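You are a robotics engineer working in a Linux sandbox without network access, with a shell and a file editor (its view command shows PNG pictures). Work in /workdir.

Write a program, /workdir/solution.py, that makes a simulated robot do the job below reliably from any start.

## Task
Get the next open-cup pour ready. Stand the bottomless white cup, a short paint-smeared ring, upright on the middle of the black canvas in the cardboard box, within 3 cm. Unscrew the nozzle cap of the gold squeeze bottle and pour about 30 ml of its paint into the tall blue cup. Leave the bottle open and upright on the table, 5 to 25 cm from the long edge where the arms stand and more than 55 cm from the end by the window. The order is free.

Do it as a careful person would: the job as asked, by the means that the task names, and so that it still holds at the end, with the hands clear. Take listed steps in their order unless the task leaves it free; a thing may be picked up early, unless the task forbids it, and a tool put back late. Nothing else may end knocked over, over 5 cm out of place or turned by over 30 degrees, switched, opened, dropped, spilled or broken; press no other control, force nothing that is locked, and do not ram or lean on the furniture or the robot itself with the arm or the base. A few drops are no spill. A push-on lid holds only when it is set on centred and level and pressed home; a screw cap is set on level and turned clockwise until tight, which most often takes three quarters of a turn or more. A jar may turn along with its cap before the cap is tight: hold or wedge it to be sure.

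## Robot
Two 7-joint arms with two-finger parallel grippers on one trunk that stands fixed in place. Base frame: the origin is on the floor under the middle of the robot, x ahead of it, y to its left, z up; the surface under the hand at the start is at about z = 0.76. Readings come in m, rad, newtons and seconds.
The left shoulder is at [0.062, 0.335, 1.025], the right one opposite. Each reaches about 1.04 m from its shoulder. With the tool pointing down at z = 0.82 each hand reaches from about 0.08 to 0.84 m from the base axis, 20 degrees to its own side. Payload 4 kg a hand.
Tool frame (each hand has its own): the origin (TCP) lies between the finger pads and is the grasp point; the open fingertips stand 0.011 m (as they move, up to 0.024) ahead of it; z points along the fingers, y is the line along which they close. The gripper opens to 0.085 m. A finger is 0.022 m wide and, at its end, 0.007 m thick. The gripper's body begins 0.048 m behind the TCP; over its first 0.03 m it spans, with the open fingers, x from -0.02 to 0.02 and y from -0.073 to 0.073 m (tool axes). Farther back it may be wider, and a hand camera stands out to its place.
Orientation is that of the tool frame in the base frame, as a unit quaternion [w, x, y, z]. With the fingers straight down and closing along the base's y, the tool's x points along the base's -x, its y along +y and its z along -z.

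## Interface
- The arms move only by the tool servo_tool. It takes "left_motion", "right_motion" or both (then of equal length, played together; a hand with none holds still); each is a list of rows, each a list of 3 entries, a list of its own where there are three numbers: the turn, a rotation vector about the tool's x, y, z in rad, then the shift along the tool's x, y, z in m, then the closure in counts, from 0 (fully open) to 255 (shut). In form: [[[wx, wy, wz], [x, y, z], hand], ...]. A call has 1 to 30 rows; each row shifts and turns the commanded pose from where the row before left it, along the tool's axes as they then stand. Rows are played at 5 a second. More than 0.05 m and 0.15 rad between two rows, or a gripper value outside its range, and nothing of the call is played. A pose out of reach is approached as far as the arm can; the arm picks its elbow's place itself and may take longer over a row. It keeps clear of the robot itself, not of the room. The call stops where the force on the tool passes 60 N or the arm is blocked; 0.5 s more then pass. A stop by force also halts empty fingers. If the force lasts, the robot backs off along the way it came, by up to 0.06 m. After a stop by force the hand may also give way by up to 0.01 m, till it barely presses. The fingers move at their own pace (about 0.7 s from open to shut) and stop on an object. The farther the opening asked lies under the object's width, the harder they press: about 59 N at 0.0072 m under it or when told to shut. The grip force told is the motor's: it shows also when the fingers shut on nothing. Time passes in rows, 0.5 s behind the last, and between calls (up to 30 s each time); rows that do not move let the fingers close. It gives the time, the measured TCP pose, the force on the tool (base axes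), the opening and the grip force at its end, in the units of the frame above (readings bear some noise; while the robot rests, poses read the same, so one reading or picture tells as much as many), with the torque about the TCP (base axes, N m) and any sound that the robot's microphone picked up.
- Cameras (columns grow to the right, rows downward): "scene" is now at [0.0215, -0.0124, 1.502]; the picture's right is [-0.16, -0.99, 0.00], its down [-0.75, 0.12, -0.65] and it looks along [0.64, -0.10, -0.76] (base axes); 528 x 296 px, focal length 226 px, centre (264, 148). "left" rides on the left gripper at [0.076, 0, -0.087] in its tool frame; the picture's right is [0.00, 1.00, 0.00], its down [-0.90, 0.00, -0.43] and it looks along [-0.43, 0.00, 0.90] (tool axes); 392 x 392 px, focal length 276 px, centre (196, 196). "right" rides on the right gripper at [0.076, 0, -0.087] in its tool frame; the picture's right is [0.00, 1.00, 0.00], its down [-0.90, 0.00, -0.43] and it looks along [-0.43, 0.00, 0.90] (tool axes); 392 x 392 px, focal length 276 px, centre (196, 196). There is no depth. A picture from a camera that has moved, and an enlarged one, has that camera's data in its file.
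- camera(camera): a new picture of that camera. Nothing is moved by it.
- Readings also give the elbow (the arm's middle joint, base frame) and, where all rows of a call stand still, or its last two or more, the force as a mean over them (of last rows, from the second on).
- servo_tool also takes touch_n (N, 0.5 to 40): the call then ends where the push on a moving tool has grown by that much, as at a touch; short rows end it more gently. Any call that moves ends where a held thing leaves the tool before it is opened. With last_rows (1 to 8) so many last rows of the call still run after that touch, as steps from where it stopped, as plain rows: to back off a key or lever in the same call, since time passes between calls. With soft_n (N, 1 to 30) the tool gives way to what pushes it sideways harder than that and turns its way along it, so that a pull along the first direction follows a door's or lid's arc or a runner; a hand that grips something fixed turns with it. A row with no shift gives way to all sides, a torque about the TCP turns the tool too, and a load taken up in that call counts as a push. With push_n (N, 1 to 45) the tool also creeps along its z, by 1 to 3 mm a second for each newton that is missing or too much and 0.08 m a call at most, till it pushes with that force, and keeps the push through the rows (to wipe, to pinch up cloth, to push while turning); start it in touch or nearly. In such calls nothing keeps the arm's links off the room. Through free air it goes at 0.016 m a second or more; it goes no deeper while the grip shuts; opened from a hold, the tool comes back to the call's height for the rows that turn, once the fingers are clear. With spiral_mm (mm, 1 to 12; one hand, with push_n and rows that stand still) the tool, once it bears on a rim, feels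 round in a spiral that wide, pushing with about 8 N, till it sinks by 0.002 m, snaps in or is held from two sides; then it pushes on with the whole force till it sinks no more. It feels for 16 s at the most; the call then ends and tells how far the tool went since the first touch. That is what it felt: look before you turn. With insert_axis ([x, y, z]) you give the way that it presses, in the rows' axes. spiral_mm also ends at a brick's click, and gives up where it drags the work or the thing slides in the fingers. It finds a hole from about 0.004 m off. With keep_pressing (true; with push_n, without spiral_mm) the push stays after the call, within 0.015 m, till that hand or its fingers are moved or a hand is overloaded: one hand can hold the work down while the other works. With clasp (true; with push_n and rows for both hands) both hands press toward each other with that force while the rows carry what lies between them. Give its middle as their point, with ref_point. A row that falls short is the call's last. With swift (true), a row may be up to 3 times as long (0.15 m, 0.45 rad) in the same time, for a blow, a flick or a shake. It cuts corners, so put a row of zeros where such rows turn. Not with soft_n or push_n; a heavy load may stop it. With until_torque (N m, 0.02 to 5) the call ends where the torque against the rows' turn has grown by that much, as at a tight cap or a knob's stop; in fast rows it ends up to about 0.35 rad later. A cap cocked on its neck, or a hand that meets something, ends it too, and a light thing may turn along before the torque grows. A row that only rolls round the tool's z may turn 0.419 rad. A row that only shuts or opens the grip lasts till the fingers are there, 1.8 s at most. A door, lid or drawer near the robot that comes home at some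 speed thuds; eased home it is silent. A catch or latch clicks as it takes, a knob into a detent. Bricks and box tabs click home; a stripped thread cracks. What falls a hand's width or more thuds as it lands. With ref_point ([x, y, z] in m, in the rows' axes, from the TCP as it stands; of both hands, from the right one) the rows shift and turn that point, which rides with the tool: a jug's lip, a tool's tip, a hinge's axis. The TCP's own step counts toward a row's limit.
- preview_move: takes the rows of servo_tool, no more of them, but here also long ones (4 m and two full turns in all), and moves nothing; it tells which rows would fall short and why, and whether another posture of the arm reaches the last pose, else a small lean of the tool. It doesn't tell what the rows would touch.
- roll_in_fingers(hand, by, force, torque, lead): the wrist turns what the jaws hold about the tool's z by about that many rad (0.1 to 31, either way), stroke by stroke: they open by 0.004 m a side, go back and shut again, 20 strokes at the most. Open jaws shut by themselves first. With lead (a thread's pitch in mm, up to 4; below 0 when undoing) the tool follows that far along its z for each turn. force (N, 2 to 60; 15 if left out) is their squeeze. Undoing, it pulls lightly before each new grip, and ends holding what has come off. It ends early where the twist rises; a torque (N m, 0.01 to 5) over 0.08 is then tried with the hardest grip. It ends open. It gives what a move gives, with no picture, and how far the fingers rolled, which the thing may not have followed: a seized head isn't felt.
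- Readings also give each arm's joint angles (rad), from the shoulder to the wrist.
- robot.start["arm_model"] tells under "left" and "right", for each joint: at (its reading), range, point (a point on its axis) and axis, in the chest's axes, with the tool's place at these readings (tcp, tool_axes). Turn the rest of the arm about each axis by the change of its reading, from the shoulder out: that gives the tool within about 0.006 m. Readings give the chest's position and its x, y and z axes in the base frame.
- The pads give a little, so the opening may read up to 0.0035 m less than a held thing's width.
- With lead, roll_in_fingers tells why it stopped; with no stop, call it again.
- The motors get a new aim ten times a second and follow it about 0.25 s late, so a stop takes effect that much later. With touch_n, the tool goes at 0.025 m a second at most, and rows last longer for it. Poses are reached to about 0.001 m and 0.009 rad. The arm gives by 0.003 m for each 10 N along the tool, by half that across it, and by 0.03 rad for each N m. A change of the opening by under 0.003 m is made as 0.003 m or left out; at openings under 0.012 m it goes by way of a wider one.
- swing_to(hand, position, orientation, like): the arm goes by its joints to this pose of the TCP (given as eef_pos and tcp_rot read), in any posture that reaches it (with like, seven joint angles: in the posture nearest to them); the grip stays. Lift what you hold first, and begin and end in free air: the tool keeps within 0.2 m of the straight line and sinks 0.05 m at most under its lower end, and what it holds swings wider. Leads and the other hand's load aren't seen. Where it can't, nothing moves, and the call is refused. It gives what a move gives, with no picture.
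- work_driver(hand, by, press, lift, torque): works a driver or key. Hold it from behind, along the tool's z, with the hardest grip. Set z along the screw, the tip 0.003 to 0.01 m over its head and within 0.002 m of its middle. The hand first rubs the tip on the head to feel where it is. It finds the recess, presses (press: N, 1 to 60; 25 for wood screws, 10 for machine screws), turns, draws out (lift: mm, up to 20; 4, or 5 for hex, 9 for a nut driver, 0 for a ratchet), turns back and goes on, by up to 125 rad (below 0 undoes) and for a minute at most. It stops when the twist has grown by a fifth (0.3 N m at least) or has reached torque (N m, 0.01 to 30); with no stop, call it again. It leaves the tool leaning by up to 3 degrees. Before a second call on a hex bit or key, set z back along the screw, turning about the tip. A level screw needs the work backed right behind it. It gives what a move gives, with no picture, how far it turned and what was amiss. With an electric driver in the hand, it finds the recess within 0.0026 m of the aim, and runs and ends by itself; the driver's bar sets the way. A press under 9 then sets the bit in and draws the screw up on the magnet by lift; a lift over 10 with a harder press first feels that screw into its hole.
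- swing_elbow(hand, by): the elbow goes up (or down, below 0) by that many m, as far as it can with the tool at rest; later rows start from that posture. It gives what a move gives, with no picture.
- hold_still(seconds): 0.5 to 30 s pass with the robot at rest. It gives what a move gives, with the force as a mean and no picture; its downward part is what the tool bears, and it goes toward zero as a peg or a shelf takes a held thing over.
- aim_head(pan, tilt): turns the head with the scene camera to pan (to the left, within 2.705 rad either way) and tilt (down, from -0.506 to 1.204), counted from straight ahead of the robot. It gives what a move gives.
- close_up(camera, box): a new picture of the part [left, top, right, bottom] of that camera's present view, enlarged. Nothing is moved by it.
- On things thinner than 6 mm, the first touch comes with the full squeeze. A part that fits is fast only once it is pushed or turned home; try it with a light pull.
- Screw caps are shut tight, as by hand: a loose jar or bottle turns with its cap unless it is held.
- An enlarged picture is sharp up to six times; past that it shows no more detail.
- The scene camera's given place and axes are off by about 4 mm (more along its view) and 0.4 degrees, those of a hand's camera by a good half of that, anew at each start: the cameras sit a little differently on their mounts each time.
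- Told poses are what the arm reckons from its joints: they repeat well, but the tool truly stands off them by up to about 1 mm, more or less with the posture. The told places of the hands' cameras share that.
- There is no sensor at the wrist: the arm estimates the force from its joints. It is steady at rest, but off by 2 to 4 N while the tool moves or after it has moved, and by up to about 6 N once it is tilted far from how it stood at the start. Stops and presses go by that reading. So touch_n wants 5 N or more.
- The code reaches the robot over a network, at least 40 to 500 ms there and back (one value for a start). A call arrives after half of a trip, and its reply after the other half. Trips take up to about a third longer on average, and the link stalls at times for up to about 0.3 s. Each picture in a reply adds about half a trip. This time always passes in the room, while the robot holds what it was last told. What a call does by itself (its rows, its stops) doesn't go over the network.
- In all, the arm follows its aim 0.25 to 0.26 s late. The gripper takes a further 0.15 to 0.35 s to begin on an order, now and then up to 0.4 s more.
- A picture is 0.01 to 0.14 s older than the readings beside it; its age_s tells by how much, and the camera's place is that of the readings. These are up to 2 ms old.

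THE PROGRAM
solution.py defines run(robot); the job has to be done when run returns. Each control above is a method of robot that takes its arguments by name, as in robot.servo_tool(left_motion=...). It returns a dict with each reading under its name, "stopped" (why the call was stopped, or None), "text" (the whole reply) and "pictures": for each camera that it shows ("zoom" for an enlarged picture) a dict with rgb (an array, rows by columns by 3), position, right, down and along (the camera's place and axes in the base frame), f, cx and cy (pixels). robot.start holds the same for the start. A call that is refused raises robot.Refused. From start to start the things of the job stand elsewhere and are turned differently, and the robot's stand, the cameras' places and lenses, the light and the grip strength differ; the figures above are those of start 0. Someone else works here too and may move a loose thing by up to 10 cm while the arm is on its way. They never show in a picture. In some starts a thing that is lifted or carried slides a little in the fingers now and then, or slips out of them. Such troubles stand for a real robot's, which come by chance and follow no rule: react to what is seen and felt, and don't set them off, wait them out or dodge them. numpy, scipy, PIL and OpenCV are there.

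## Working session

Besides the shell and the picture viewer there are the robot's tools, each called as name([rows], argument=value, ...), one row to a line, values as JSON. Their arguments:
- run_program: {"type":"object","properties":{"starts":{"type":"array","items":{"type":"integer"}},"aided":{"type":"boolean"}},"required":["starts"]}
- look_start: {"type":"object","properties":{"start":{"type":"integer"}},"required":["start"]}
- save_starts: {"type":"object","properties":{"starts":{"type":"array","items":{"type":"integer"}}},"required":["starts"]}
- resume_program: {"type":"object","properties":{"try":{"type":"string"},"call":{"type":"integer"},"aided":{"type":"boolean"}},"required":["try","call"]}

Start 0 reads:
clock: 0.0
left_eef_pos: [0.353, 0.1287, 1.1938]
left_tcp_rot: [0.0, 0.0, 1.0, 0.0]
left_force: [0.0, 0.0, 0.0]
left_ft_torque: [0.0, 0.0, 0.0]
left_opening: 0.0852
left_grip_force: 0.1
left_joint angles: [0.454, 0.117, -0.171, 1.262, 0.021, 1.763, 2.52]
left_elbow: [0.1058, 0.3143, 1.443]
right_eef_pos: [0.3369, -0.1665, 1.1942]
right_tcp_rot: [-0.001, 0.0, 1.0, 0.0]
right_force: [0.0, 0.0, 0.0]
right_ft_torque: [0.0, 0.0, 0.0]
right_opening: 0.0852
right_grip_force: 0.1
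right_joint angles: [0.541, 0.03, 0.014, 1.354, -0.002, 1.758, 2.615]
right_elbow: [0.074, -0.328, 1.4448]
chest position: [-0.0001, -0.0001, 1.0248]
chest axes: [[1.0, -0.0002, 0.0], [0.0002, 1.0, 0.0], [0.0, 0.0, 1.0]]
head pan, tilt: [-0.159, 0.86]
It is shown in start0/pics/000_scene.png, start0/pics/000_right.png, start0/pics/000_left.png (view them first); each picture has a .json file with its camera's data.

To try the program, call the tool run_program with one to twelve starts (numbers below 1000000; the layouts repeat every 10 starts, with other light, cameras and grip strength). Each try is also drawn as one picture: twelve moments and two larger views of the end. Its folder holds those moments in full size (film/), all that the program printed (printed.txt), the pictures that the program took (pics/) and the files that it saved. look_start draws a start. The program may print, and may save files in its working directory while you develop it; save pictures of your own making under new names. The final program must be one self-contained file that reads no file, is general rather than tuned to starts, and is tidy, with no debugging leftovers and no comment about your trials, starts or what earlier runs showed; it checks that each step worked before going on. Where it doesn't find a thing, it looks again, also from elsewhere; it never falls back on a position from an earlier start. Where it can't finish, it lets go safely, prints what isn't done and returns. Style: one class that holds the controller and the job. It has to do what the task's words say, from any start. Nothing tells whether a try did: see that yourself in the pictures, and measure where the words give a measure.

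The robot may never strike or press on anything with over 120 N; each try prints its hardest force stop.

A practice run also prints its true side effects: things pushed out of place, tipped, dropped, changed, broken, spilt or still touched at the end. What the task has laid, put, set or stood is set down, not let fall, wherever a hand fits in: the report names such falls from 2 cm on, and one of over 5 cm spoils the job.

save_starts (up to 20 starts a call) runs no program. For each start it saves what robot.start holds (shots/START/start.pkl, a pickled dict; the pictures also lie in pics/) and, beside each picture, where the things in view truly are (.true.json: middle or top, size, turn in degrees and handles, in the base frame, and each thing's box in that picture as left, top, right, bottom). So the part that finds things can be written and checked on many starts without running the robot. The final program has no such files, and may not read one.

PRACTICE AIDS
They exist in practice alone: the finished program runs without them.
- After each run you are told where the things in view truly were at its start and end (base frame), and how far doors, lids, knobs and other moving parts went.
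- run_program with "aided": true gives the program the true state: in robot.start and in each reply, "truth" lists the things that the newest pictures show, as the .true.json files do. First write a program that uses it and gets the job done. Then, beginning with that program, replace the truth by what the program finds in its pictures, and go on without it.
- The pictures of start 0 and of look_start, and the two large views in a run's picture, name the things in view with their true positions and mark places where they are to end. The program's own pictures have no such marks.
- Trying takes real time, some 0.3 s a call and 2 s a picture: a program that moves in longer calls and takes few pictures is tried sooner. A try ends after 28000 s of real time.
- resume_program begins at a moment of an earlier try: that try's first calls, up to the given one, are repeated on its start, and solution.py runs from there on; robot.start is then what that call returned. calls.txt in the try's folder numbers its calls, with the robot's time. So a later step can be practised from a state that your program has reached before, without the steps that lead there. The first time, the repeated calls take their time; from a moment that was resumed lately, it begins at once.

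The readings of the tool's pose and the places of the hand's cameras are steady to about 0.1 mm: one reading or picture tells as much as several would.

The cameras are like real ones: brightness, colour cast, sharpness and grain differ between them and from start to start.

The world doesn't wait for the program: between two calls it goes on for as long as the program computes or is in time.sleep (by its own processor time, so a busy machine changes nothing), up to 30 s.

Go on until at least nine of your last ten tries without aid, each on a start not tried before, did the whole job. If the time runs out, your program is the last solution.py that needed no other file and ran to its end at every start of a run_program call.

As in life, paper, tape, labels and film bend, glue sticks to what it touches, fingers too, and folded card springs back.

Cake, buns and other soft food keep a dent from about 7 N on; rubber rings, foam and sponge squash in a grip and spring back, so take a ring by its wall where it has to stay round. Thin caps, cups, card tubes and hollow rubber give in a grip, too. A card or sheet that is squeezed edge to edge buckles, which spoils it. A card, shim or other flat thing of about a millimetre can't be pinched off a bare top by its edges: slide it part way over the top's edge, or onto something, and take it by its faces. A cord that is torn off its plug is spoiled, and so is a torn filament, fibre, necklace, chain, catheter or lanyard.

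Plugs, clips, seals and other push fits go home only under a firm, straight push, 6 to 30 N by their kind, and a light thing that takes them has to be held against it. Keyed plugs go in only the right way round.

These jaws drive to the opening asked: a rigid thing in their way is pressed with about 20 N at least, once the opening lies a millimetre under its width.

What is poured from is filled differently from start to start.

```bash
cd /workdir; ls -laR . | head -60; cat start0/pics/*.json; nproc; free -g; python3 -V; pip list 2>/dev/null
```

```text
.:
total 16
drwxr-xr-x  4 agent agent 4096 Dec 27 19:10 .
drwxr-xr-x 22 root  root  4096 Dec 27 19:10 ..
drwxr-xr-x  2 agent agent 4096 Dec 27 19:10 pics
drwxr-xr-x  3 agent agent 4096 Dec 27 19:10 start0

./pics:
total 8
drwxr-xr-x 2 agent agent 4096 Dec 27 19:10 .
drwxr-xr-x 4 agent agent 4096 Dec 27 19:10 ..

./start0:
total 12
drwxr-xr-x 3 agent agent 4096 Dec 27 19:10 .
drwxr-xr-x 4 agent agent 4096 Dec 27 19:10 ..
drwxr-xr-x 2 agent agent 4096 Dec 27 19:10 pics

./start0/pics:
total 716
drwxr-xr-x 2 agent agent   4096 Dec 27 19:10 .
drwxr-xr-x 3 agent agent   4096 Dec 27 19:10 ..
-rw-r--r-- 1 agent agent    196 Jan  1  1970 000_left.json
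-rw-r--r-- 1 agent agent 210641 Jan  1  1970 000_left.png
-rw-r--r-- 1 agent agent    196 Jan  1  1970 000_right.json
-rw-r--r-- 1 agent agent 214104 Jan  1  1970 000_right.png
-rw-r--r-- 1 agent agent    199 Jan  1  1970 000_scene.json
-rw-r--r-- 1 agent agent 281795 Jan  1  1970 000_scene.png
{"position": [0.2767, 0.1289, 1.2804], "right": [-0.0002, 1.0, -0.0012], "down": [0.9033, 0.0007, 0.4292], "along": [0.4292, -0.001, -0.9033], "f": 275.6, "cx": 196.0, "cy": 196.0, "age_s": 0.035}{"position": [0.2617, -0.1657, 1.2809], "right": [-0.0001, 1.0, -0.0002], "down": [0.904, 0.0002, 0.4276], "along": [0.4276, -0.0001, -0.904], "f": 275.6, "cx": 196.0, "cy": 196.0, "age_s": 0.029}{"position": [0.0215, -0.0124, 1.502], "right": [-0.1589, -0.9873, 0.0], "down": [-0.7479, 0.1204, -0.6527], "along": [0.6444, -0.1037, -0.7576], "f": 226.5, "cx": 264.0, "cy": 148.0, "age_s": 0.046}2
               total        used        free      shared  buff/cache   available
Mem:               3           0           3           0           0           3
Swap:              0           0           0
Python 3.13.15
```

View /workdir/start0/pics/000_scene.png

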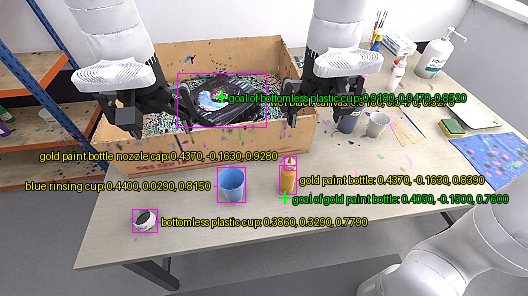

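View /workdir/start0/pics/000_left.png

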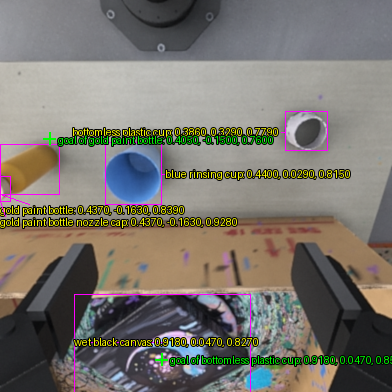

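View /workdir/start0/pics/000_right.png

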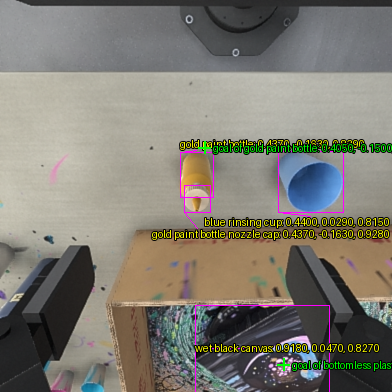

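save_starts(starts=[0,1,2,3,4,5,6,7,8,9,10,11,12,13,14,15,16,17,18,19])

```text
shots/0: start.pkl, pics/000_scene.true.json, pics/000_right.true.json, pics/000_left.true.json
shots/1: start.pkl, pics/000_scene.true.json, pics/000_right.true.json, pics/000_left.true.json
shots/2: start.pkl, pics/000_scene.true.json, pics/000_right.true.json, pics/000_left.true.json
shots/3: start.pkl, pics/000_scene.true.json, pics/000_right.true.json, pics/000_left.true.json
shots/4: start.pkl, pics/000_scene.true.json, pics/000_right.true.json, pics/000_left.true.json
shots/5: start.pkl, pics/000_scene.true.json, pics/000_right.true.json, pics/000_left.true.json
shots/6: start.pkl, pics/000_scene.true.json, pics/000_right.true.json, pics/000_left.true.json
shots/7: start.pkl, pics/000_scene.true.json, pics/000_right.true.json, pics/000_left.true.json
shots/8: start.pkl, pics/000_scene.true.json, pics/000_right.true.json, pics/000_left.true.json
shots/9: start.pkl, pics/000_scene.true.json, pics/000_right.true.json, pics/000_left.true.json
shots/10: start.pkl, pics/000_scene.true.json, pics/000_right.true.json, pics/000_left.true.json
shots/11: start.pkl, pics/000_scene.true.json, pics/000_right.true.json, pics/000_left.true.json
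shots/12: start.pkl, pics/000_scene.true.json, pics/000_right.true.json, pics/000_left.true.json
shots/13: start.pkl, pics/000_scene.true.json, pics/000_right.true.json, pics/000_left.true.json
shots/14: start.pkl, pics/000_scene.true.json, pics/000_right.true.json, pics/000_left.true.json
shots/15: start.pkl, pics/000_scene.true.json, pics/000_right.true.json, pics/000_left.true.json
shots/16: start.pkl, pics/000_scene.true.json, pics/000_right.true.json, pics/000_left.true.json
shots/17: start.pkl, pics/000_scene.true.json, pics/000_right.true.json, pics/000_left.true.json
shots/18: start.pkl, pics/000_scene.true.json, pics/000_right.true.json, pics/000_left.true.json
shots/19: start.pkl, pics/000_scene.true.json, pics/000_right.true.json, pics/000_left.true.json
```

```bash
cd /workdir; ls -R shots/0; cat shots/0/pics/000_scene.true.json; echo; cat shots/0/pics/000_right.true.json; python3 -c "
import pickle,pprint
s=pickle.load(open('shots/0/start.pkl','rb'))
for k,v in s.items():
    if k=='pictures':
        for c,p in v.items(): print(c,{a:(b if a!='rgb' else b.shape) for a,b in p.items()})
    else: print(k); pprint.pprint(v,width=200)
"; python3 -c "
import cv2,scipy,numpy,PIL;print(cv2.__version__,scipy.__version__,numpy.__version__,PIL.__version__)
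import matplotlib"; which gcc g++
```

```text
shots/0:
pics
start.pkl

shots/0/pics:
000_left.json
000_left.png
000_left.true.json
000_right.json
000_right.png
000_right.true.json
000_scene.json
000_scene.png
000_scene.true.json
{"time_s": 0.0, "things": [{"name": "bottomless plastic cup", "centre": [0.386, 0.329, 0.779], "size": [0.067, 0.067, 0.039], "yaw": -85.0, "tilt": 0, "foot_top_z": [0.76, 0.799], "box": [132, 209, 157, 232]}, {"name": "wet black canvas", "centre": [0.918, 0.047, 0.827], "size": [0.305, 0.305, 0.044], "yaw": -48.0, "tilt": 0, "foot_top_z": [0.805, 0.849], "box": [177, 73, 266, 127]}, {"name": "gold paint bottle", "centre": [0.437, -0.163, 0.839], "size": [0.052, 0.052, 0.158], "yaw": 24.0, "tilt": 0, "foot_top_z": [0.76, 0.918], "box": [279, 165, 296, 194]}, {"name": "blue rinsing cup", "centre": [0.44, 0.029, 0.815], "size": [0.089, 0.087, 0.11], "yaw": -139.0, "tilt": 0, "foot_top_z": [0.76, 0.87], "box": [217, 167, 245, 202]}, {"name": "table front edge", "top": [0.405, -0.15, 0.76], "size": [1.24, 0.25], "yaw": -90.0}, {"name": "gold paint bottle nozzle cap", "centre": [0.437, -0.163, 0.928], "size": [0.037, 0.037, 0.046], "yaw": 24.0, "tilt": 0, "foot_top_z": [0.905, 0.951], "box": [284, 156, 296, 170]}]}
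{"time_s": 0.0, "things": [{"name": "bottomless plastic cup", "centre": [0.386, 0.329, 0.779], "size": [0.067, 0.067, 0.039], "yaw": -85.0, "tilt": 0, "foot_top_z": [0.76, 0.799]}, {"name": "wet black canvas", "centre": [0.918, 0.047, 0.827], "size": [0.305, 0.305, 0.044], "yaw": -48.0, "tilt": 0, "foot_top_z": [0.805, 0.849], "box": [195, 305, 329, 392]}, {"name": "gold paint bottle", "centre": [0.437, -0.163, 0.839], "size": [0.052, 0.052, 0.158], "yaw": 24.0, "tilt": 0, "foot_top_z": [0.76, 0.918], "box": [180, 152, 213, 197]}, {"name": "blue rinsing cup", "centre": [0.44, 0.029, 0.815], "size": [0.089, 0.087, 0.11], "yaw": -139.0, "tilt": 0, "foot_top_z": [0.76, 0.87], "box": [278, 151, 343, 212]}, {"name": "table front edge", "top": [0.405, -0.15, 0.76], "size": [1.24, 0.25], "yaw": -90.0}, {"name": "gold paint bottle nozzle cap", "centre": [0.437, -0.163, 0.928], "size": [0.037, 0.037, 0.046], "yaw": 24.0, "tilt": 0, "foot_top_z": [0.905, 0.951], "box": [184, 185, 210, 212]}]}stopped
None
text
('clock: 0.0\n'
 'left_eef_pos: [0.353, 0.1287, 1.1938]\n'
 'left_tcp_rot: [0.0, 0.0, 1.0, 0.0]\n'
 'left_force: [0.0, 0.0, 0.0]\n'
 'left_ft_torque: [0.0, 0.0, 0.0]\n'
 'left_opening: 0.0852\n'
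 'left_grip_force: 0.1\n'
 'left_joint angles: [0.454, 0.117, -0.171, 1.262, 0.021, 1.763, 2.52]\n'
 'left_elbow: [0.1058, 0.3143, 1.443]\n'
 'right_eef_pos: [0.3369, -0.1665, 1.1942]\n'
 'right_tcp_rot: [-0.001, 0.0, 1.0, 0.0]\n'
 'right_force: [0.0, 0.0, 0.0]\n'
 'right_ft_torque: [0.0, 0.0, 0.0]\n'
 'right_opening: 0.0852\n'
 'right_grip_force: 0.1\n'
 'right_joint angles: [0.541, 0.03, 0.014, 1.354, -0.002, 1.758, 2.615]\n'
 'right_elbow: [0.074, -0.328, 1.4448]\n'
 'chest position: [-0.0001, -0.0001, 1.0248]\n'
 'chest axes: [[1.0, -0.0002, 0.0], [0.0002, 1.0, 0.0], [0.0, 0.0, 1.0]]\n'
 'head pan, tilt: [-0.159, 0.86]')
clock
0.0
left_eef_pos
[0.353, 0.1287, 1.1938]
left_tcp_rot
[0.0, 0.0, 1.0, 0.0]
left_force
[0.0, 0.0, 0.0]
left_ft_torque
[0.0, 0.0, 0.0]
left_opening
0.0852
left_grip_force
0.1
left_joint angles
[0.454, 0.117, -0.171, 1.262, 0.021, 1.763, 2.52]
left_elbow
[0.1058, 0.3143, 1.443]
right_eef_pos
[0.3369, -0.1665, 1.1942]
right_tcp_rot
[-0.001, 0.0, 1.0, 0.0]
right_force
[0.0, 0.0, 0.0]
right_ft_torque
[0.0, 0.0, 0.0]
right_opening
0.0852
right_grip_force
0.1
right_joint angles
[0.541, 0.03, 0.014, 1.354, -0.002, 1.758, 2.615]
right_elbow
[0.074, -0.328, 1.4448]
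chest position
[-0.0001, -0.0001, 1.0248]
chest axes
[[1.0, -0.0002, 0.0], [0.0002, 1.0, 0.0], [0.0, 0.0, 1.0]]
head pan, tilt
[-0.159, 0.86]
scene {'position': array([ 0.0215, -0.0124,  1.502 ]), 'right': array([-0.1589, -0.9873,  0.    ]), 'down': array([-0.7479,  0.1204, -0.6527]), 'along': array([ 0.6444, -0.1037, -0.7576]), 'f': 226.5, 'cx': 264.0, 'cy': 148.0, 'age_s': 0.046, 'rgb': (296, 528, 3)}
right {'position': array([ 0.2617, -0.1657,  1.2809]), 'right': array([-1.e-04,  1.e+00, -2.e-04]), 'down': array([9.040e-01, 2.000e-04, 4.276e-01]), 'along': array([ 4.276e-01, -1.000e-04, -9.040e-01]), 'f': 275.6, 'cx': 196.0, 'cy': 196.0, 'age_s': 0.029, 'rgb': (392, 392, 3)}
left {'position': array([0.2767, 0.1289, 1.2804]), 'right': array([-2.0e-04,  1.0e+00, -1.2e-03]), 'down': array([9.033e-01, 7.000e-04, 4.292e-01]), 'along': array([ 0.4292, -0.001 , -0.9033]), 'f': 275.6, 'cx': 196.0, 'cy': 196.0, 'age_s': 0.035, 'rgb': (392, 392, 3)}
arm_model
{'left': {'at': [0.45431, 0.11746, -0.17087, 1.2617, 0.02042, 1.76331, 2.5206],
          'axis': [[0.0, 0.0, -1.0], [0.4388, 0.8986, 0.0], [0.1054, -0.0515, 0.9931], [0.5842, 0.8114, -0.0199], [0.7987, -0.5703, 0.1921], [0.5811, 0.8138, 0.0001], [0.0008, -0.0004, -1.0]],
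          'point': [[0.06, 0.33, -0.1284], [0.0624, 0.3348, 0.0], [0.0873, 0.3297, 0.2089], [0.1058, 0.3137, 0.418], [0.2685, 0.1897, 0.4582], [0.353, 0.1291, 0.4785], [0.353, 0.1289, 0.311]],
          'range': [[-3.05433, 3.05433], [-2.19911, 2.19911], [-3.05433, 3.05433], [0.03491, 2.53073], [-3.05433, 3.05433], [-2.04204, 2.04204], [-3.05433, 3.05433]],
          'slides': [False, False, False, False, False, False, False],
          'tcp': [0.3531, 0.1289, 0.169],
          'tool_axes': [[-1.0, -0.0008, -0.0008], [-0.0008, 1.0, -0.0004], [0.0008, -0.0004, -1.0]]},
 'right': {'at': [0.54088, 0.03002, 0.01361, 1.3549, -0.0014, 1.75737, 2.61503],
           'axis': [[0.0, 0.0, 1.0], [-0.5149, 0.8573, 0.0], [-0.0258, -0.0155, -0.9995], [-0.5031, 0.8642, -0.0004], [-0.8493, -0.4945, -0.1848], [-0.5034, 0.8641, 0.001], [0.0012, -0.0005, 1.0]],
           'point': [[0.06, -0.33, -0.1284],
                     [0.0628, -0.3346, 0.0],
                     [0.0715, -0.3368, 0.2103],
                     [0.0737, -0.3281, 0.4206],
                     [0.2475, -0.2195, 0.4591],
                     [0.3374, -0.1669, 0.4787],
                     [0.3371, -0.1667, 0.3112]],
           'range': [[-3.05433, 3.05433], [-2.19911, 2.19911], [-3.05433, 3.05433], [0.03491, 2.53073], [-3.05433, 3.05433], [-2.04204, 2.04204], [-3.05433, 3.05433]],
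           'slides': [False, False, False, False, False, False, False],
           'tcp': [0.3369, -0.1666, 0.1692],
           'tool_axes': [[-1.0, -0.0009, 0.0012], [-0.0009, 1.0, 0.0005], [-0.0012, 0.0005, -1.0]]}}
4.12.0 1.16.1 2.3.5 12.3.0Traceback (most recent call last):
  File "<string>", line 3, in <module>
    import matplotlib
ModuleNotFoundError: No module named 'matplotlib'
which: no gcc in (/usr/local/sbin:/usr/local/bin:/usr/sbin:/usr/bin:/sbin:/bin)
which: no g++ in (/usr/local/sbin:/usr/local/bin:/usr/sbin:/usr/bin:/sbin:/bin)
```

```bash
cd /workdir; python3 -c "
import json,pickle
for i in range(20):
    t=json.load(open(f'shots/{i}/pics/000_scene.true.json'))
    s=pickle.load(open(f'shots/{i}/start.pkl','rb'))
    print(i, s['left_eef_pos'], s['right_eef_pos'], s['head pan, tilt'], s['chest position'])
    for th in t['things']:
        print('   ',th['name'][:28].ljust(28), th.get('centre',th.get('top')), th['size'], th['yaw'], th.get('foot_top_z'))
"
python3 -c "
import pickle,numpy as np,cv2
ims=[]
for i in range(10):
    s=pickle.load(open(f'shots/{i}/start.pkl','rb'))
    ims.append(s['pictures']['scene']['rgb'])
rows=[np.hstack(ims[i:i+2]) for i in range(0,10,2)]
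cv2.imwrite('/tmp/m.png',np.vstack(rows)[:,:,::-1])
s=pickle.load(open(f'shots/0/start.pkl','rb'))
cv2.imwrite('/tmp/s0.png',cv2.resize(s['pictures']['scene']['rgb'][:,:,::-1],None,fx=3,fy=3,interpolation=cv2.INTER_CUBIC))
"
```

```text
0 [0.353, 0.1287, 1.1938] [0.3369, -0.1665, 1.1942] [-0.159, 0.86] [-0.0001, -0.0001, 1.0248]
    bottomless plastic cup       [0.386, 0.329, 0.779] [0.067, 0.067, 0.039] -85.0 [0.76, 0.799]
    wet black canvas             [0.918, 0.047, 0.827] [0.305, 0.305, 0.044] -48.0 [0.805, 0.849]
    gold paint bottle            [0.437, -0.163, 0.839] [0.052, 0.052, 0.158] 24.0 [0.76, 0.918]
    blue rinsing cup             [0.44, 0.029, 0.815] [0.089, 0.087, 0.11] -139.0 [0.76, 0.87]
    table front edge             [0.405, -0.15, 0.76] [1.24, 0.25] -90.0 None
    gold paint bottle nozzle cap [0.437, -0.163, 0.928] [0.037, 0.037, 0.046] 24.0 [0.905, 0.951]
1 [0.5424, -0.0361, 1.0813] [0.37, -0.506, 1.1327] [-0.428, 0.941] [0.0001, -0.0002, 1.0248]
    bottomless plastic cup       [0.442, 0.029, 0.779] [0.067, 0.067, 0.039] 128.0 [0.76, 0.799]
    wet black canvas             [0.918, -0.053, 0.827] [0.305, 0.305, 0.044] -48.0 [0.805, 0.849]
    gold paint bottle            [0.447, -0.452, 0.839] [0.052, 0.052, 0.158] 21.0 [0.76, 0.918]
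    blue rinsing cup             [0.371, -0.135, 0.815] [0.089, 0.087, 0.11] 165.0 [0.76, 0.87]
    table front edge             [0.405, -0.25, 0.76] [1.24, 0.25] -90.0 None
    gold paint bottle nozzle cap [0.447, -0.452, 0.928] [0.037, 0.037, 0.046] 21.0 [0.905, 0.951]
    black paint bottle nozzle ca [0.7, -0.609, 0.978] [0.051, 0.051, 0.046] -105.0 [0.955, 1.001]
    cardboard splash box         [0.897, -0.025, 0.871] [0.755, 0.652, 0.222] -90.0 [0.76, 0.982]
    black paint bottle           [0.7, -0.609, 0.864] [0.075, 0.075, 0.208] -105.0 [0.76, 0.968]
2 [0.3541, 0.127, 1.2003] [0.4061, -0.2149, 1.1718] [-0.281, 0.85] [-0.0001, 0.0001, 1.0248]
    bottomless plastic cup       [0.467, 0.422, 0.779] [0.067, 0.067, 0.039] -177.0 [0.76, 0.799]
    wet black canvas             [0.917, -0.003, 0.827] [0.305, 0.305, 0.044] -48.0 [0.805, 0.849]
    gold paint bottle            [0.458, -0.101, 0.839] [0.052, 0.052, 0.158] 74.0 [0.76, 0.918]
    blue rinsing cup             [0.322, 0.12, 0.815] [0.089, 0.087, 0.11] -85.0 [0.76, 0.87]
    table front edge             [0.405, -0.2, 0.76] [1.24, 0.25] -90.0 None
    gold paint bottle nozzle cap [0.458, -0.101, 0.928] [0.037, 0.037, 0.046] 74.0 [0.905, 0.951]
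3 [0.3643, 0.0932, 1.1902] [0.38, -0.2599, 1.1515] [-0.19, 0.883] [-0.0001, 0.0, 1.0246]
    bottomless plastic cup       [0.384, 0.336, 0.779] [0.067, 0.067, 0.039] 76.0 [0.76, 0.799]
    wet black canvas             [0.918, 0.047, 0.827] [0.305, 0.305, 0.044] -48.0 [0.805, 0.849]
    gold paint bottle            [0.362, -0.232, 0.839] [0.052, 0.052, 0.158] 98.0 [0.76, 0.918]
    blue rinsing cup             [0.388, 0.067, 0.815] [0.089, 0.087, 0.11] 172.0 [0.76, 0.87]
    table front edge             [0.405, -0.15, 0.76] [1.24, 0.25] -90.0 None
    gold paint bottle nozzle cap [0.362, -0.232, 0.928] [0.037, 0.037, 0.046] 98.0 [0.905, 0.951]
    black paint bottle nozzle ca [0.661, -0.45, 0.978] [0.051, 0.051, 0.046] -105.0 [0.955, 1.001]
4 [0.4591, 0.0273, 1.1465] [0.4256, -0.3932, 1.1415] [-0.161, 0.771] [0.0001, 0.0002, 1.0248]
    bottomless plastic cup       [0.554, 0.163, 0.779] [0.067, 0.067, 0.039] -152.0 [0.76, 0.799]
    wet black canvas             [0.967, -0.003, 0.827] [0.305, 0.305, 0.044] -48.0 [0.805, 0.849]
    gold paint bottle            [0.404, -0.318, 0.839] [0.052, 0.052, 0.158] -131.0 [0.76, 0.918]
    blue rinsing cup             [0.38, -0.013, 0.815] [0.089, 0.087, 0.11] -179.0 [0.76, 0.87]
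    table front edge             [0.455, -0.2, 0.76] [1.24, 0.25] -90.0 None
    gold paint bottle nozzle cap [0.404, -0.318, 0.928] [0.037, 0.037, 0.046] -131.0 [0.905, 0.951]
    black paint bottle nozzle ca [0.75, -0.448, 0.978] [0.051, 0.051, 0.046] -105.0 [0.955, 1.001]
    black paint bottle           [0.75, -0.448, 0.864] [0.075, 0.075, 0.208] -105.0 [0.76, 0.968]
5 [0.373, -0.0502, 1.1945] [0.3485, -0.4171, 1.1732] [-0.414, 1.094] [0.0, 0.0001, 1.0247]
    bottomless plastic cup       [0.288, 0.269, 0.779] [0.067, 0.067, 0.039] -170.0 [0.76, 0.799]
    wet black canvas             [0.868, -0.053, 0.827] [0.305, 0.305, 0.044] -48.0 [0.805, 0.849]
    gold paint bottle            [0.413, -0.493, 0.839] [0.052, 0.052, 0.158] 146.0 [0.76, 0.918]
    blue rinsing cup             [0.359, -0.11, 0.815] [0.089, 0.087, 0.11] -48.0 [0.76, 0.87]
    table front edge             [0.355, -0.25, 0.76] [1.24, 0.25] -90.0 None
    gold paint bottle nozzle cap [0.413, -0.493, 0.928] [0.037, 0.037, 0.046] 146.0 [0.905, 0.951]
    black paint bottle nozzle ca [0.692, -0.55, 0.978] [0.051, 0.051, 0.046] -105.0 [0.955, 1.001]
6 [0.3606, 0.1066, 1.1754] [0.4184, -0.1903, 1.155] [-0.269, 1.058] [-0.0001, 0.0001, 1.0248]
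    bottomless plastic cup       [0.449, 0.114, 0.779] [0.067, 0.067, 0.039] -105.0 [0.76, 0.799]
    wet black canvas             [0.868, 0.047, 0.827] [0.305, 0.305, 0.044] -48.0 [0.805, 0.849]
    gold paint bottle            [0.341, -0.166, 0.839] [0.052, 0.052, 0.158] 20.0 [0.76, 0.918]
    blue rinsing cup             [0.261, 0.194, 0.815] [0.089, 0.087, 0.11] 112.0 [0.76, 0.87]
    table front edge             [0.355, -0.15, 0.76] [1.24, 0.25] -90.0 None
    gold paint bottle nozzle cap [0.341, -0.166, 0.928] [0.037, 0.037, 0.046] 20.0 [0.905, 0.951]
    black paint bottle nozzle ca [0.65, -0.494, 0.978] [0.051, 0.051, 0.046] -105.0 [0.955, 1.001]
7 [0.3982, 0.2289, 1.1709] [0.3708, -0.0637, 1.1557] [-0.323, 1.002] [-0.0001, -0.0003, 1.0247]
    bottomless plastic cup       [0.311, 0.228, 0.779] [0.067, 0.067, 0.039] 114.0 [0.76, 0.799]
    wet black canvas             [0.918, 0.047, 0.827] [0.305, 0.305, 0.044] -48.0 [0.805, 0.849]
    gold paint bottle            [0.503, 0.001, 0.839] [0.052, 0.052, 0.158] 133.0 [0.76, 0.918]
    blue rinsing cup             [0.33, 0.336, 0.815] [0.089, 0.087, 0.11] 85.0 [0.76, 0.87]
    table front edge             [0.405, -0.15, 0.76] [1.24, 0.25] -90.0 None
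    gold paint bottle nozzle cap [0.503, 0.001, 0.928] [0.037, 0.037, 0.046] 133.0 [0.905, 0.951]
8 [0.4509, 0.0876, 1.1216] [0.3269, -0.1868, 1.187] [-0.258, 1.016] [0.0, -0.0001, 1.0248]
    bottomless plastic cup       [0.406, 0.308, 0.779] [0.067, 0.067, 0.039] 42.0 [0.76, 0.799]
    wet black canvas             [0.867, -0.003, 0.827] [0.305, 0.305, 0.044] -48.0 [0.805, 0.849]
    gold paint bottle            [0.356, -0.217, 0.839] [0.052, 0.052, 0.158] 89.0 [0.76, 0.918]
    blue rinsing cup             [0.315, -0.016, 0.815] [0.089, 0.087, 0.11] 110.0 [0.76, 0.87]
    table front edge             [0.355, -0.2, 0.76] [1.24, 0.25] -90.0 None
    gold paint bottle nozzle cap [0.356, -0.217, 0.928] [0.037, 0.037, 0.046] 89.0 [0.905, 0.951]
9 [0.5431, -0.0282, 1.0809] [0.4007, -0.3677, 1.1177] [-0.377, 1.0] [0.0, 0.0002, 1.025]
    bottomless plastic cup       [0.463, 0.165, 0.779] [0.067, 0.067, 0.039] 156.0 [0.76, 0.799]
    wet black canvas             [0.868, 0.047, 0.827] [0.305, 0.305, 0.044] -48.0 [0.805, 0.849]
    gold paint bottle            [0.33, -0.369, 0.839] [0.052, 0.052, 0.158] 70.0 [0.76, 0.918]
    blue rinsing cup             [0.456, -0.128, 0.815] [0.089, 0.087, 0.11] -1.0 [0.76, 0.87]
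    table front edge             [0.355, -0.15, 0.76] [1.24, 0.25] -90.0 None
    gold paint bottle nozzle cap [0.33, -0.369, 0.928] [0.037, 0.037, 0.046] 70.0 [0.905, 0.951]
    black paint bottle nozzle ca [0.562, -0.45, 0.978] [0.051, 0.051, 0.046] -105.0 [0.955, 1.001]
    black paint bottle           [0.562, -0.45, 0.864] [0.075, 0.075, 0.208] -105.0 [0.76, 0.968]
    cardboard splash box         [0.847, 0.075, 0.871] [0.755, 0.652, 0.222] -90.0 [0.76, 0.982]Traceback (most recent call last):
  File "<string>", line 8, in <module>
    print('   ',th['name'][:28].ljust(28), th.get('centre',th.get('top')), th['size'], th['yaw'], th.get('foot_top_z'))
                                                                           ~~^^^^^^^^
KeyError: 'size'
```

View /tmp/m.png

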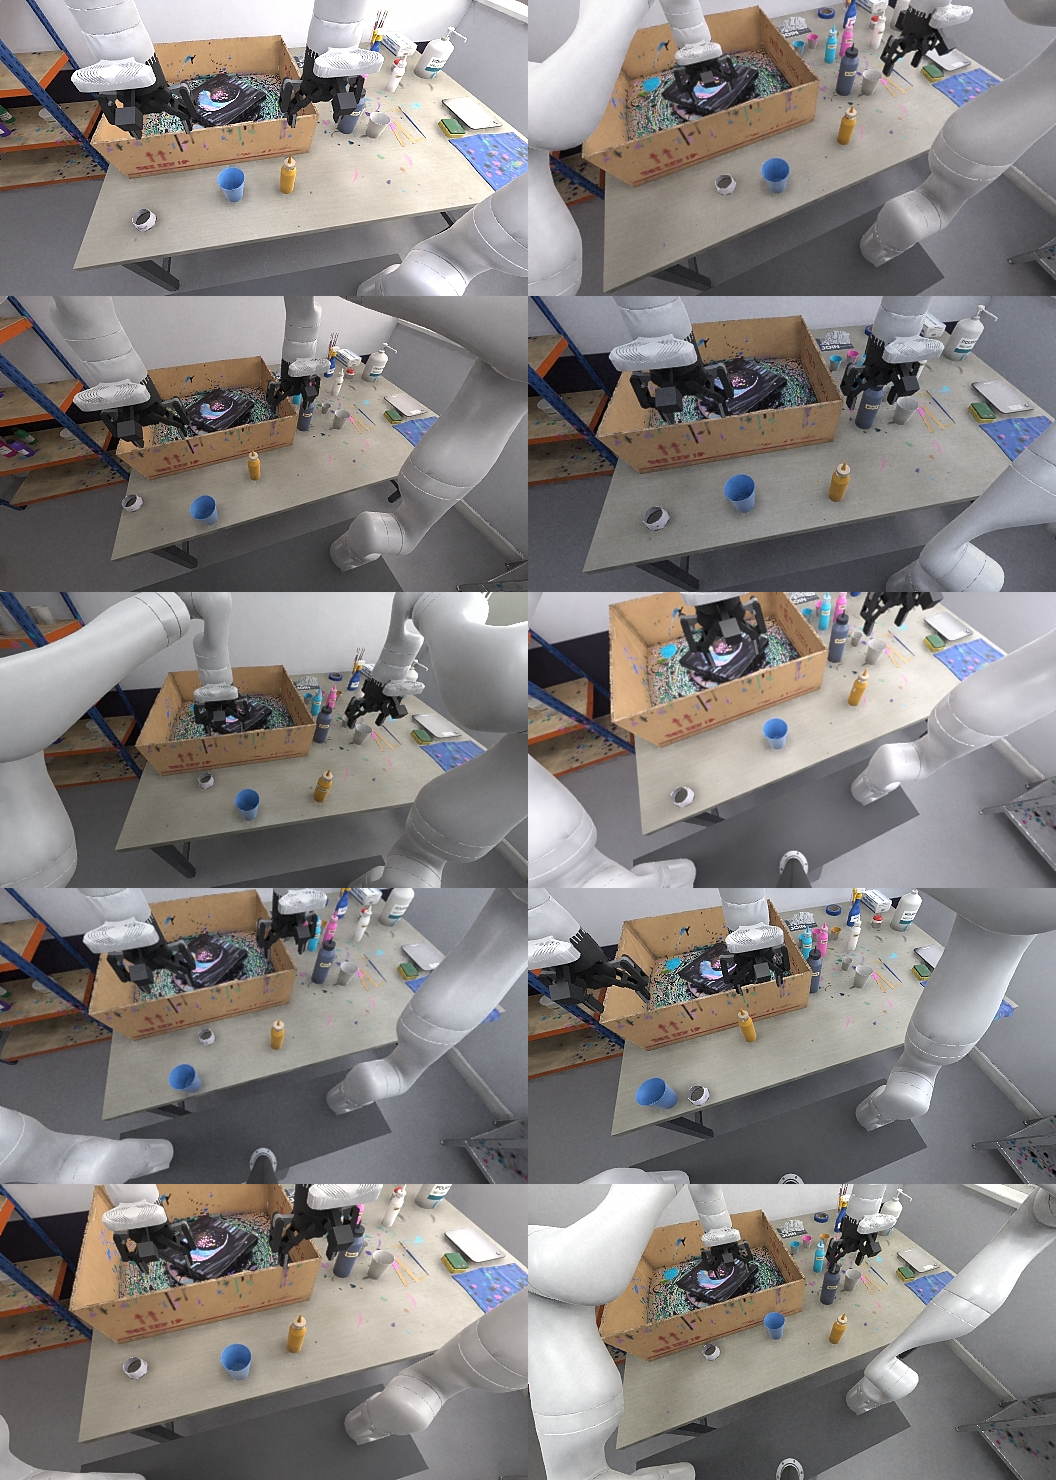

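View /tmp/s0.png

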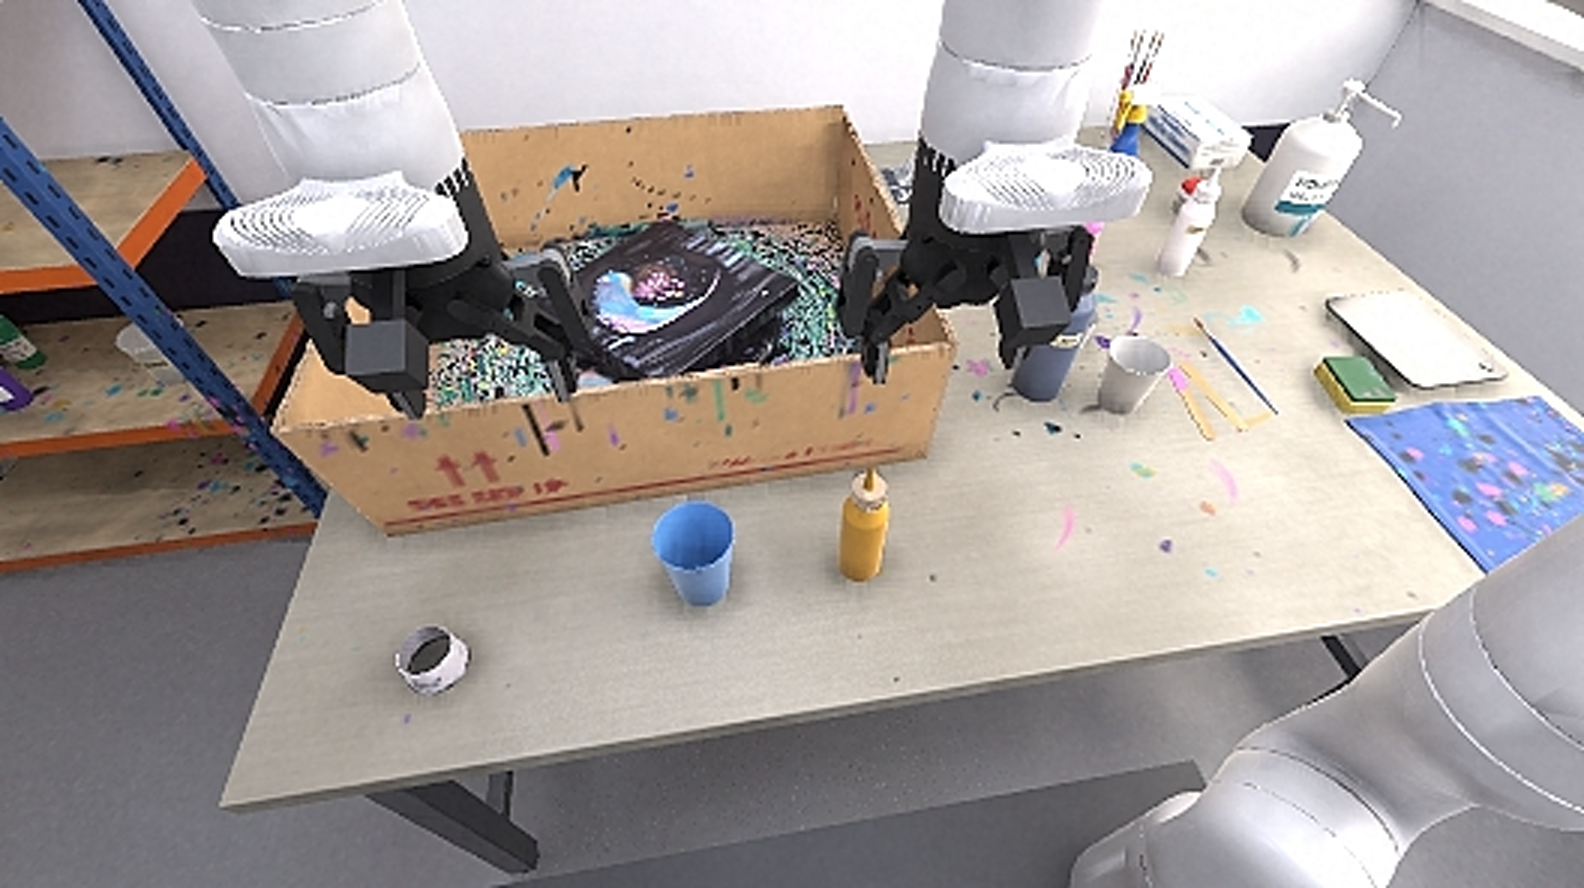

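```bash
cd /workdir; python3 -c "
import json,pickle
for i in range(9,20):
    t=json.load(open(f'shots/{i}/pics/000_scene.true.json'))
    s=pickle.load(open(f'shots/{i}/start.pkl','rb'))
    print(i, s['left_eef_pos'], s['right_eef_pos'], s['head pan, tilt'], [round(s['pictures'][c]['f']) for c in ('scene','left','right')], s['pictures']['scene']['position'])
    for th in t['things']:
        if 'size' not in th: print(th); continue
        if i in (9,10,11):print('   ',th['name'][:28].ljust(28), th.get('centre',th.get('top')), th['size'], th['yaw'], th.get('foot_top_z'))
"
python3 -c "
import pickle,numpy as np,cv2
ims=[]
for i in range(6):
    s=pickle.load(open(f'shots/{i}/start.pkl','rb'))
    ims+= [s['pictures']['right']['rgb'],s['pictures']['left']['rgb']]
rows=[np.hstack(ims[i:i+4]) for i in range(0,12,4)]
cv2.imwrite('/tmp/m.png',np.vstack(rows)[:,:,::-1])
"
```

```text
9 [0.5431, -0.0282, 1.0809] [0.4007, -0.3677, 1.1177] [-0.377, 1.0] [179, 276, 276] [ 0.0093 -0.0259  1.4914]
    bottomless plastic cup       [0.463, 0.165, 0.779] [0.067, 0.067, 0.039] 156.0 [0.76, 0.799]
    wet black canvas             [0.868, 0.047, 0.827] [0.305, 0.305, 0.044] -48.0 [0.805, 0.849]
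    gold paint bottle            [0.33, -0.369, 0.839] [0.052, 0.052, 0.158] 70.0 [0.76, 0.918]
    blue rinsing cup             [0.456, -0.128, 0.815] [0.089, 0.087, 0.11] -1.0 [0.76, 0.87]
    table front edge             [0.355, -0.15, 0.76] [1.24, 0.25] -90.0 None
    gold paint bottle nozzle cap [0.33, -0.369, 0.928] [0.037, 0.037, 0.046] 70.0 [0.905, 0.951]
    black paint bottle nozzle ca [0.562, -0.45, 0.978] [0.051, 0.051, 0.046] -105.0 [0.955, 1.001]
    black paint bottle           [0.562, -0.45, 0.864] [0.075, 0.075, 0.208] -105.0 [0.76, 0.968]
    cardboard splash box         [0.847, 0.075, 0.871] [0.755, 0.652, 0.222] -90.0 [0.76, 0.982]
{'name': 'paint spinner', 'centre': [0.85, 0.05, 0.795], 'handles': [[0.72, 0.175, 0.795]], 'moves': 'turns', 'axis': [0.0, 0.0, 1.0], 'pivot': [0.85, 0.05, 0.787], 'now': -0.0, 'shut_open': [0.0, 360.0], 'box': [158, 93, 227, 124]}
    white mixing cup             [0.6, -0.61, 0.808] [0.083, 0.081, 0.095] -90.0 [0.76, 0.855]
10 [0.4361, 0.1451, 1.1202] [0.4118, -0.2046, 1.1617] [-0.173, 0.822] [189, 276, 276] [ 0.0232 -0.0138  1.5049]
    bottomless plastic cup       [0.386, 0.329, 0.779] [0.067, 0.067, 0.039] -85.0 [0.76, 0.799]
    wet black canvas             [0.918, 0.047, 0.827] [0.305, 0.305, 0.044] -48.0 [0.805, 0.849]
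    gold paint bottle            [0.437, -0.163, 0.839] [0.052, 0.052, 0.158] 24.0 [0.76, 0.918]
    blue rinsing cup             [0.44, 0.029, 0.815] [0.089, 0.087, 0.11] -139.0 [0.76, 0.87]
    table front edge             [0.405, -0.15, 0.76] [1.24, 0.25] -90.0 None
    gold paint bottle nozzle cap [0.437, -0.163, 0.928] [0.037, 0.037, 0.046] 24.0 [0.905, 0.951]
11 [0.5419, -0.0349, 1.0807] [0.3688, -0.5068, 1.1393] [-0.475, 0.951] [193, 276, 276] [ 0.0092 -0.0335  1.4951]
    bottomless plastic cup       [0.442, 0.029, 0.779] [0.067, 0.067, 0.039] 128.0 [0.76, 0.799]
    wet black canvas             [0.917, -0.053, 0.827] [0.305, 0.305, 0.044] -48.0 [0.805, 0.849]
    gold paint bottle            [0.447, -0.452, 0.839] [0.052, 0.052, 0.158] 21.0 [0.76, 0.918]
    blue rinsing cup             [0.371, -0.135, 0.815] [0.089, 0.087, 0.11] 165.0 [0.76, 0.87]
    table front edge             [0.405, -0.25, 0.76] [1.24, 0.25] -90.0 None
    gold paint bottle nozzle cap [0.447, -0.452, 0.928] [0.037, 0.037, 0.046] 21.0 [0.905, 0.951]
    black paint bottle nozzle ca [0.7, -0.609, 0.978] [0.051, 0.051, 0.046] -105.0 [0.955, 1.001]
    cardboard splash box         [0.897, -0.025, 0.871] [0.755, 0.652, 0.222] -90.0 [0.76, 0.982]
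    black paint bottle           [0.7, -0.609, 0.864] [0.075, 0.075, 0.208] -105.0 [0.76, 0.968]
12 [0.4158, 0.1962, 1.1155] [0.4118, -0.2047, 1.1156] [-0.26, 1.07] [194, 276, 276] [ 0.0076 -0.0169  1.4868]
13 [0.4397, 0.1341, 1.1355] [0.4038, -0.2191, 1.1319] [-0.169, 0.888] [218, 276, 276] [ 0.0199 -0.013   1.4998]
14 [0.3707, 0.064, 1.1902] [0.3714, -0.2708, 1.1369] [-0.188, 0.763] [177, 276, 276] [ 0.0258 -0.0156  1.5099]
15 [0.3713, -0.0602, 1.1528] [0.3099, -0.4456, 1.1725] [-0.393, 1.0] [217, 276, 276] [ 0.0089 -0.0269  1.4915]
16 [0.4395, 0.1352, 1.081] [0.3453, -0.1492, 1.1979] [-0.265, 1.004] [231, 276, 276] [ 0.0117 -0.0183  1.4913]
17 [0.3914, 0.2417, 1.1533] [0.4361, -0.1448, 1.1033] [-0.215, 0.944] [219, 276, 276] [ 0.0166 -0.0158  1.4946]
18 [0.3627, 0.0993, 1.181] [0.3773, -0.2625, 1.1782] [-0.318, 0.976] [242, 276, 276] [ 0.0122 -0.0224  1.4933]
19 [0.4604, 0.0113, 1.1728] [0.3534, -0.2941, 1.1731] [-0.318, 1.033] [215, 276, 276] [ 0.0088 -0.0213  1.4893]
```

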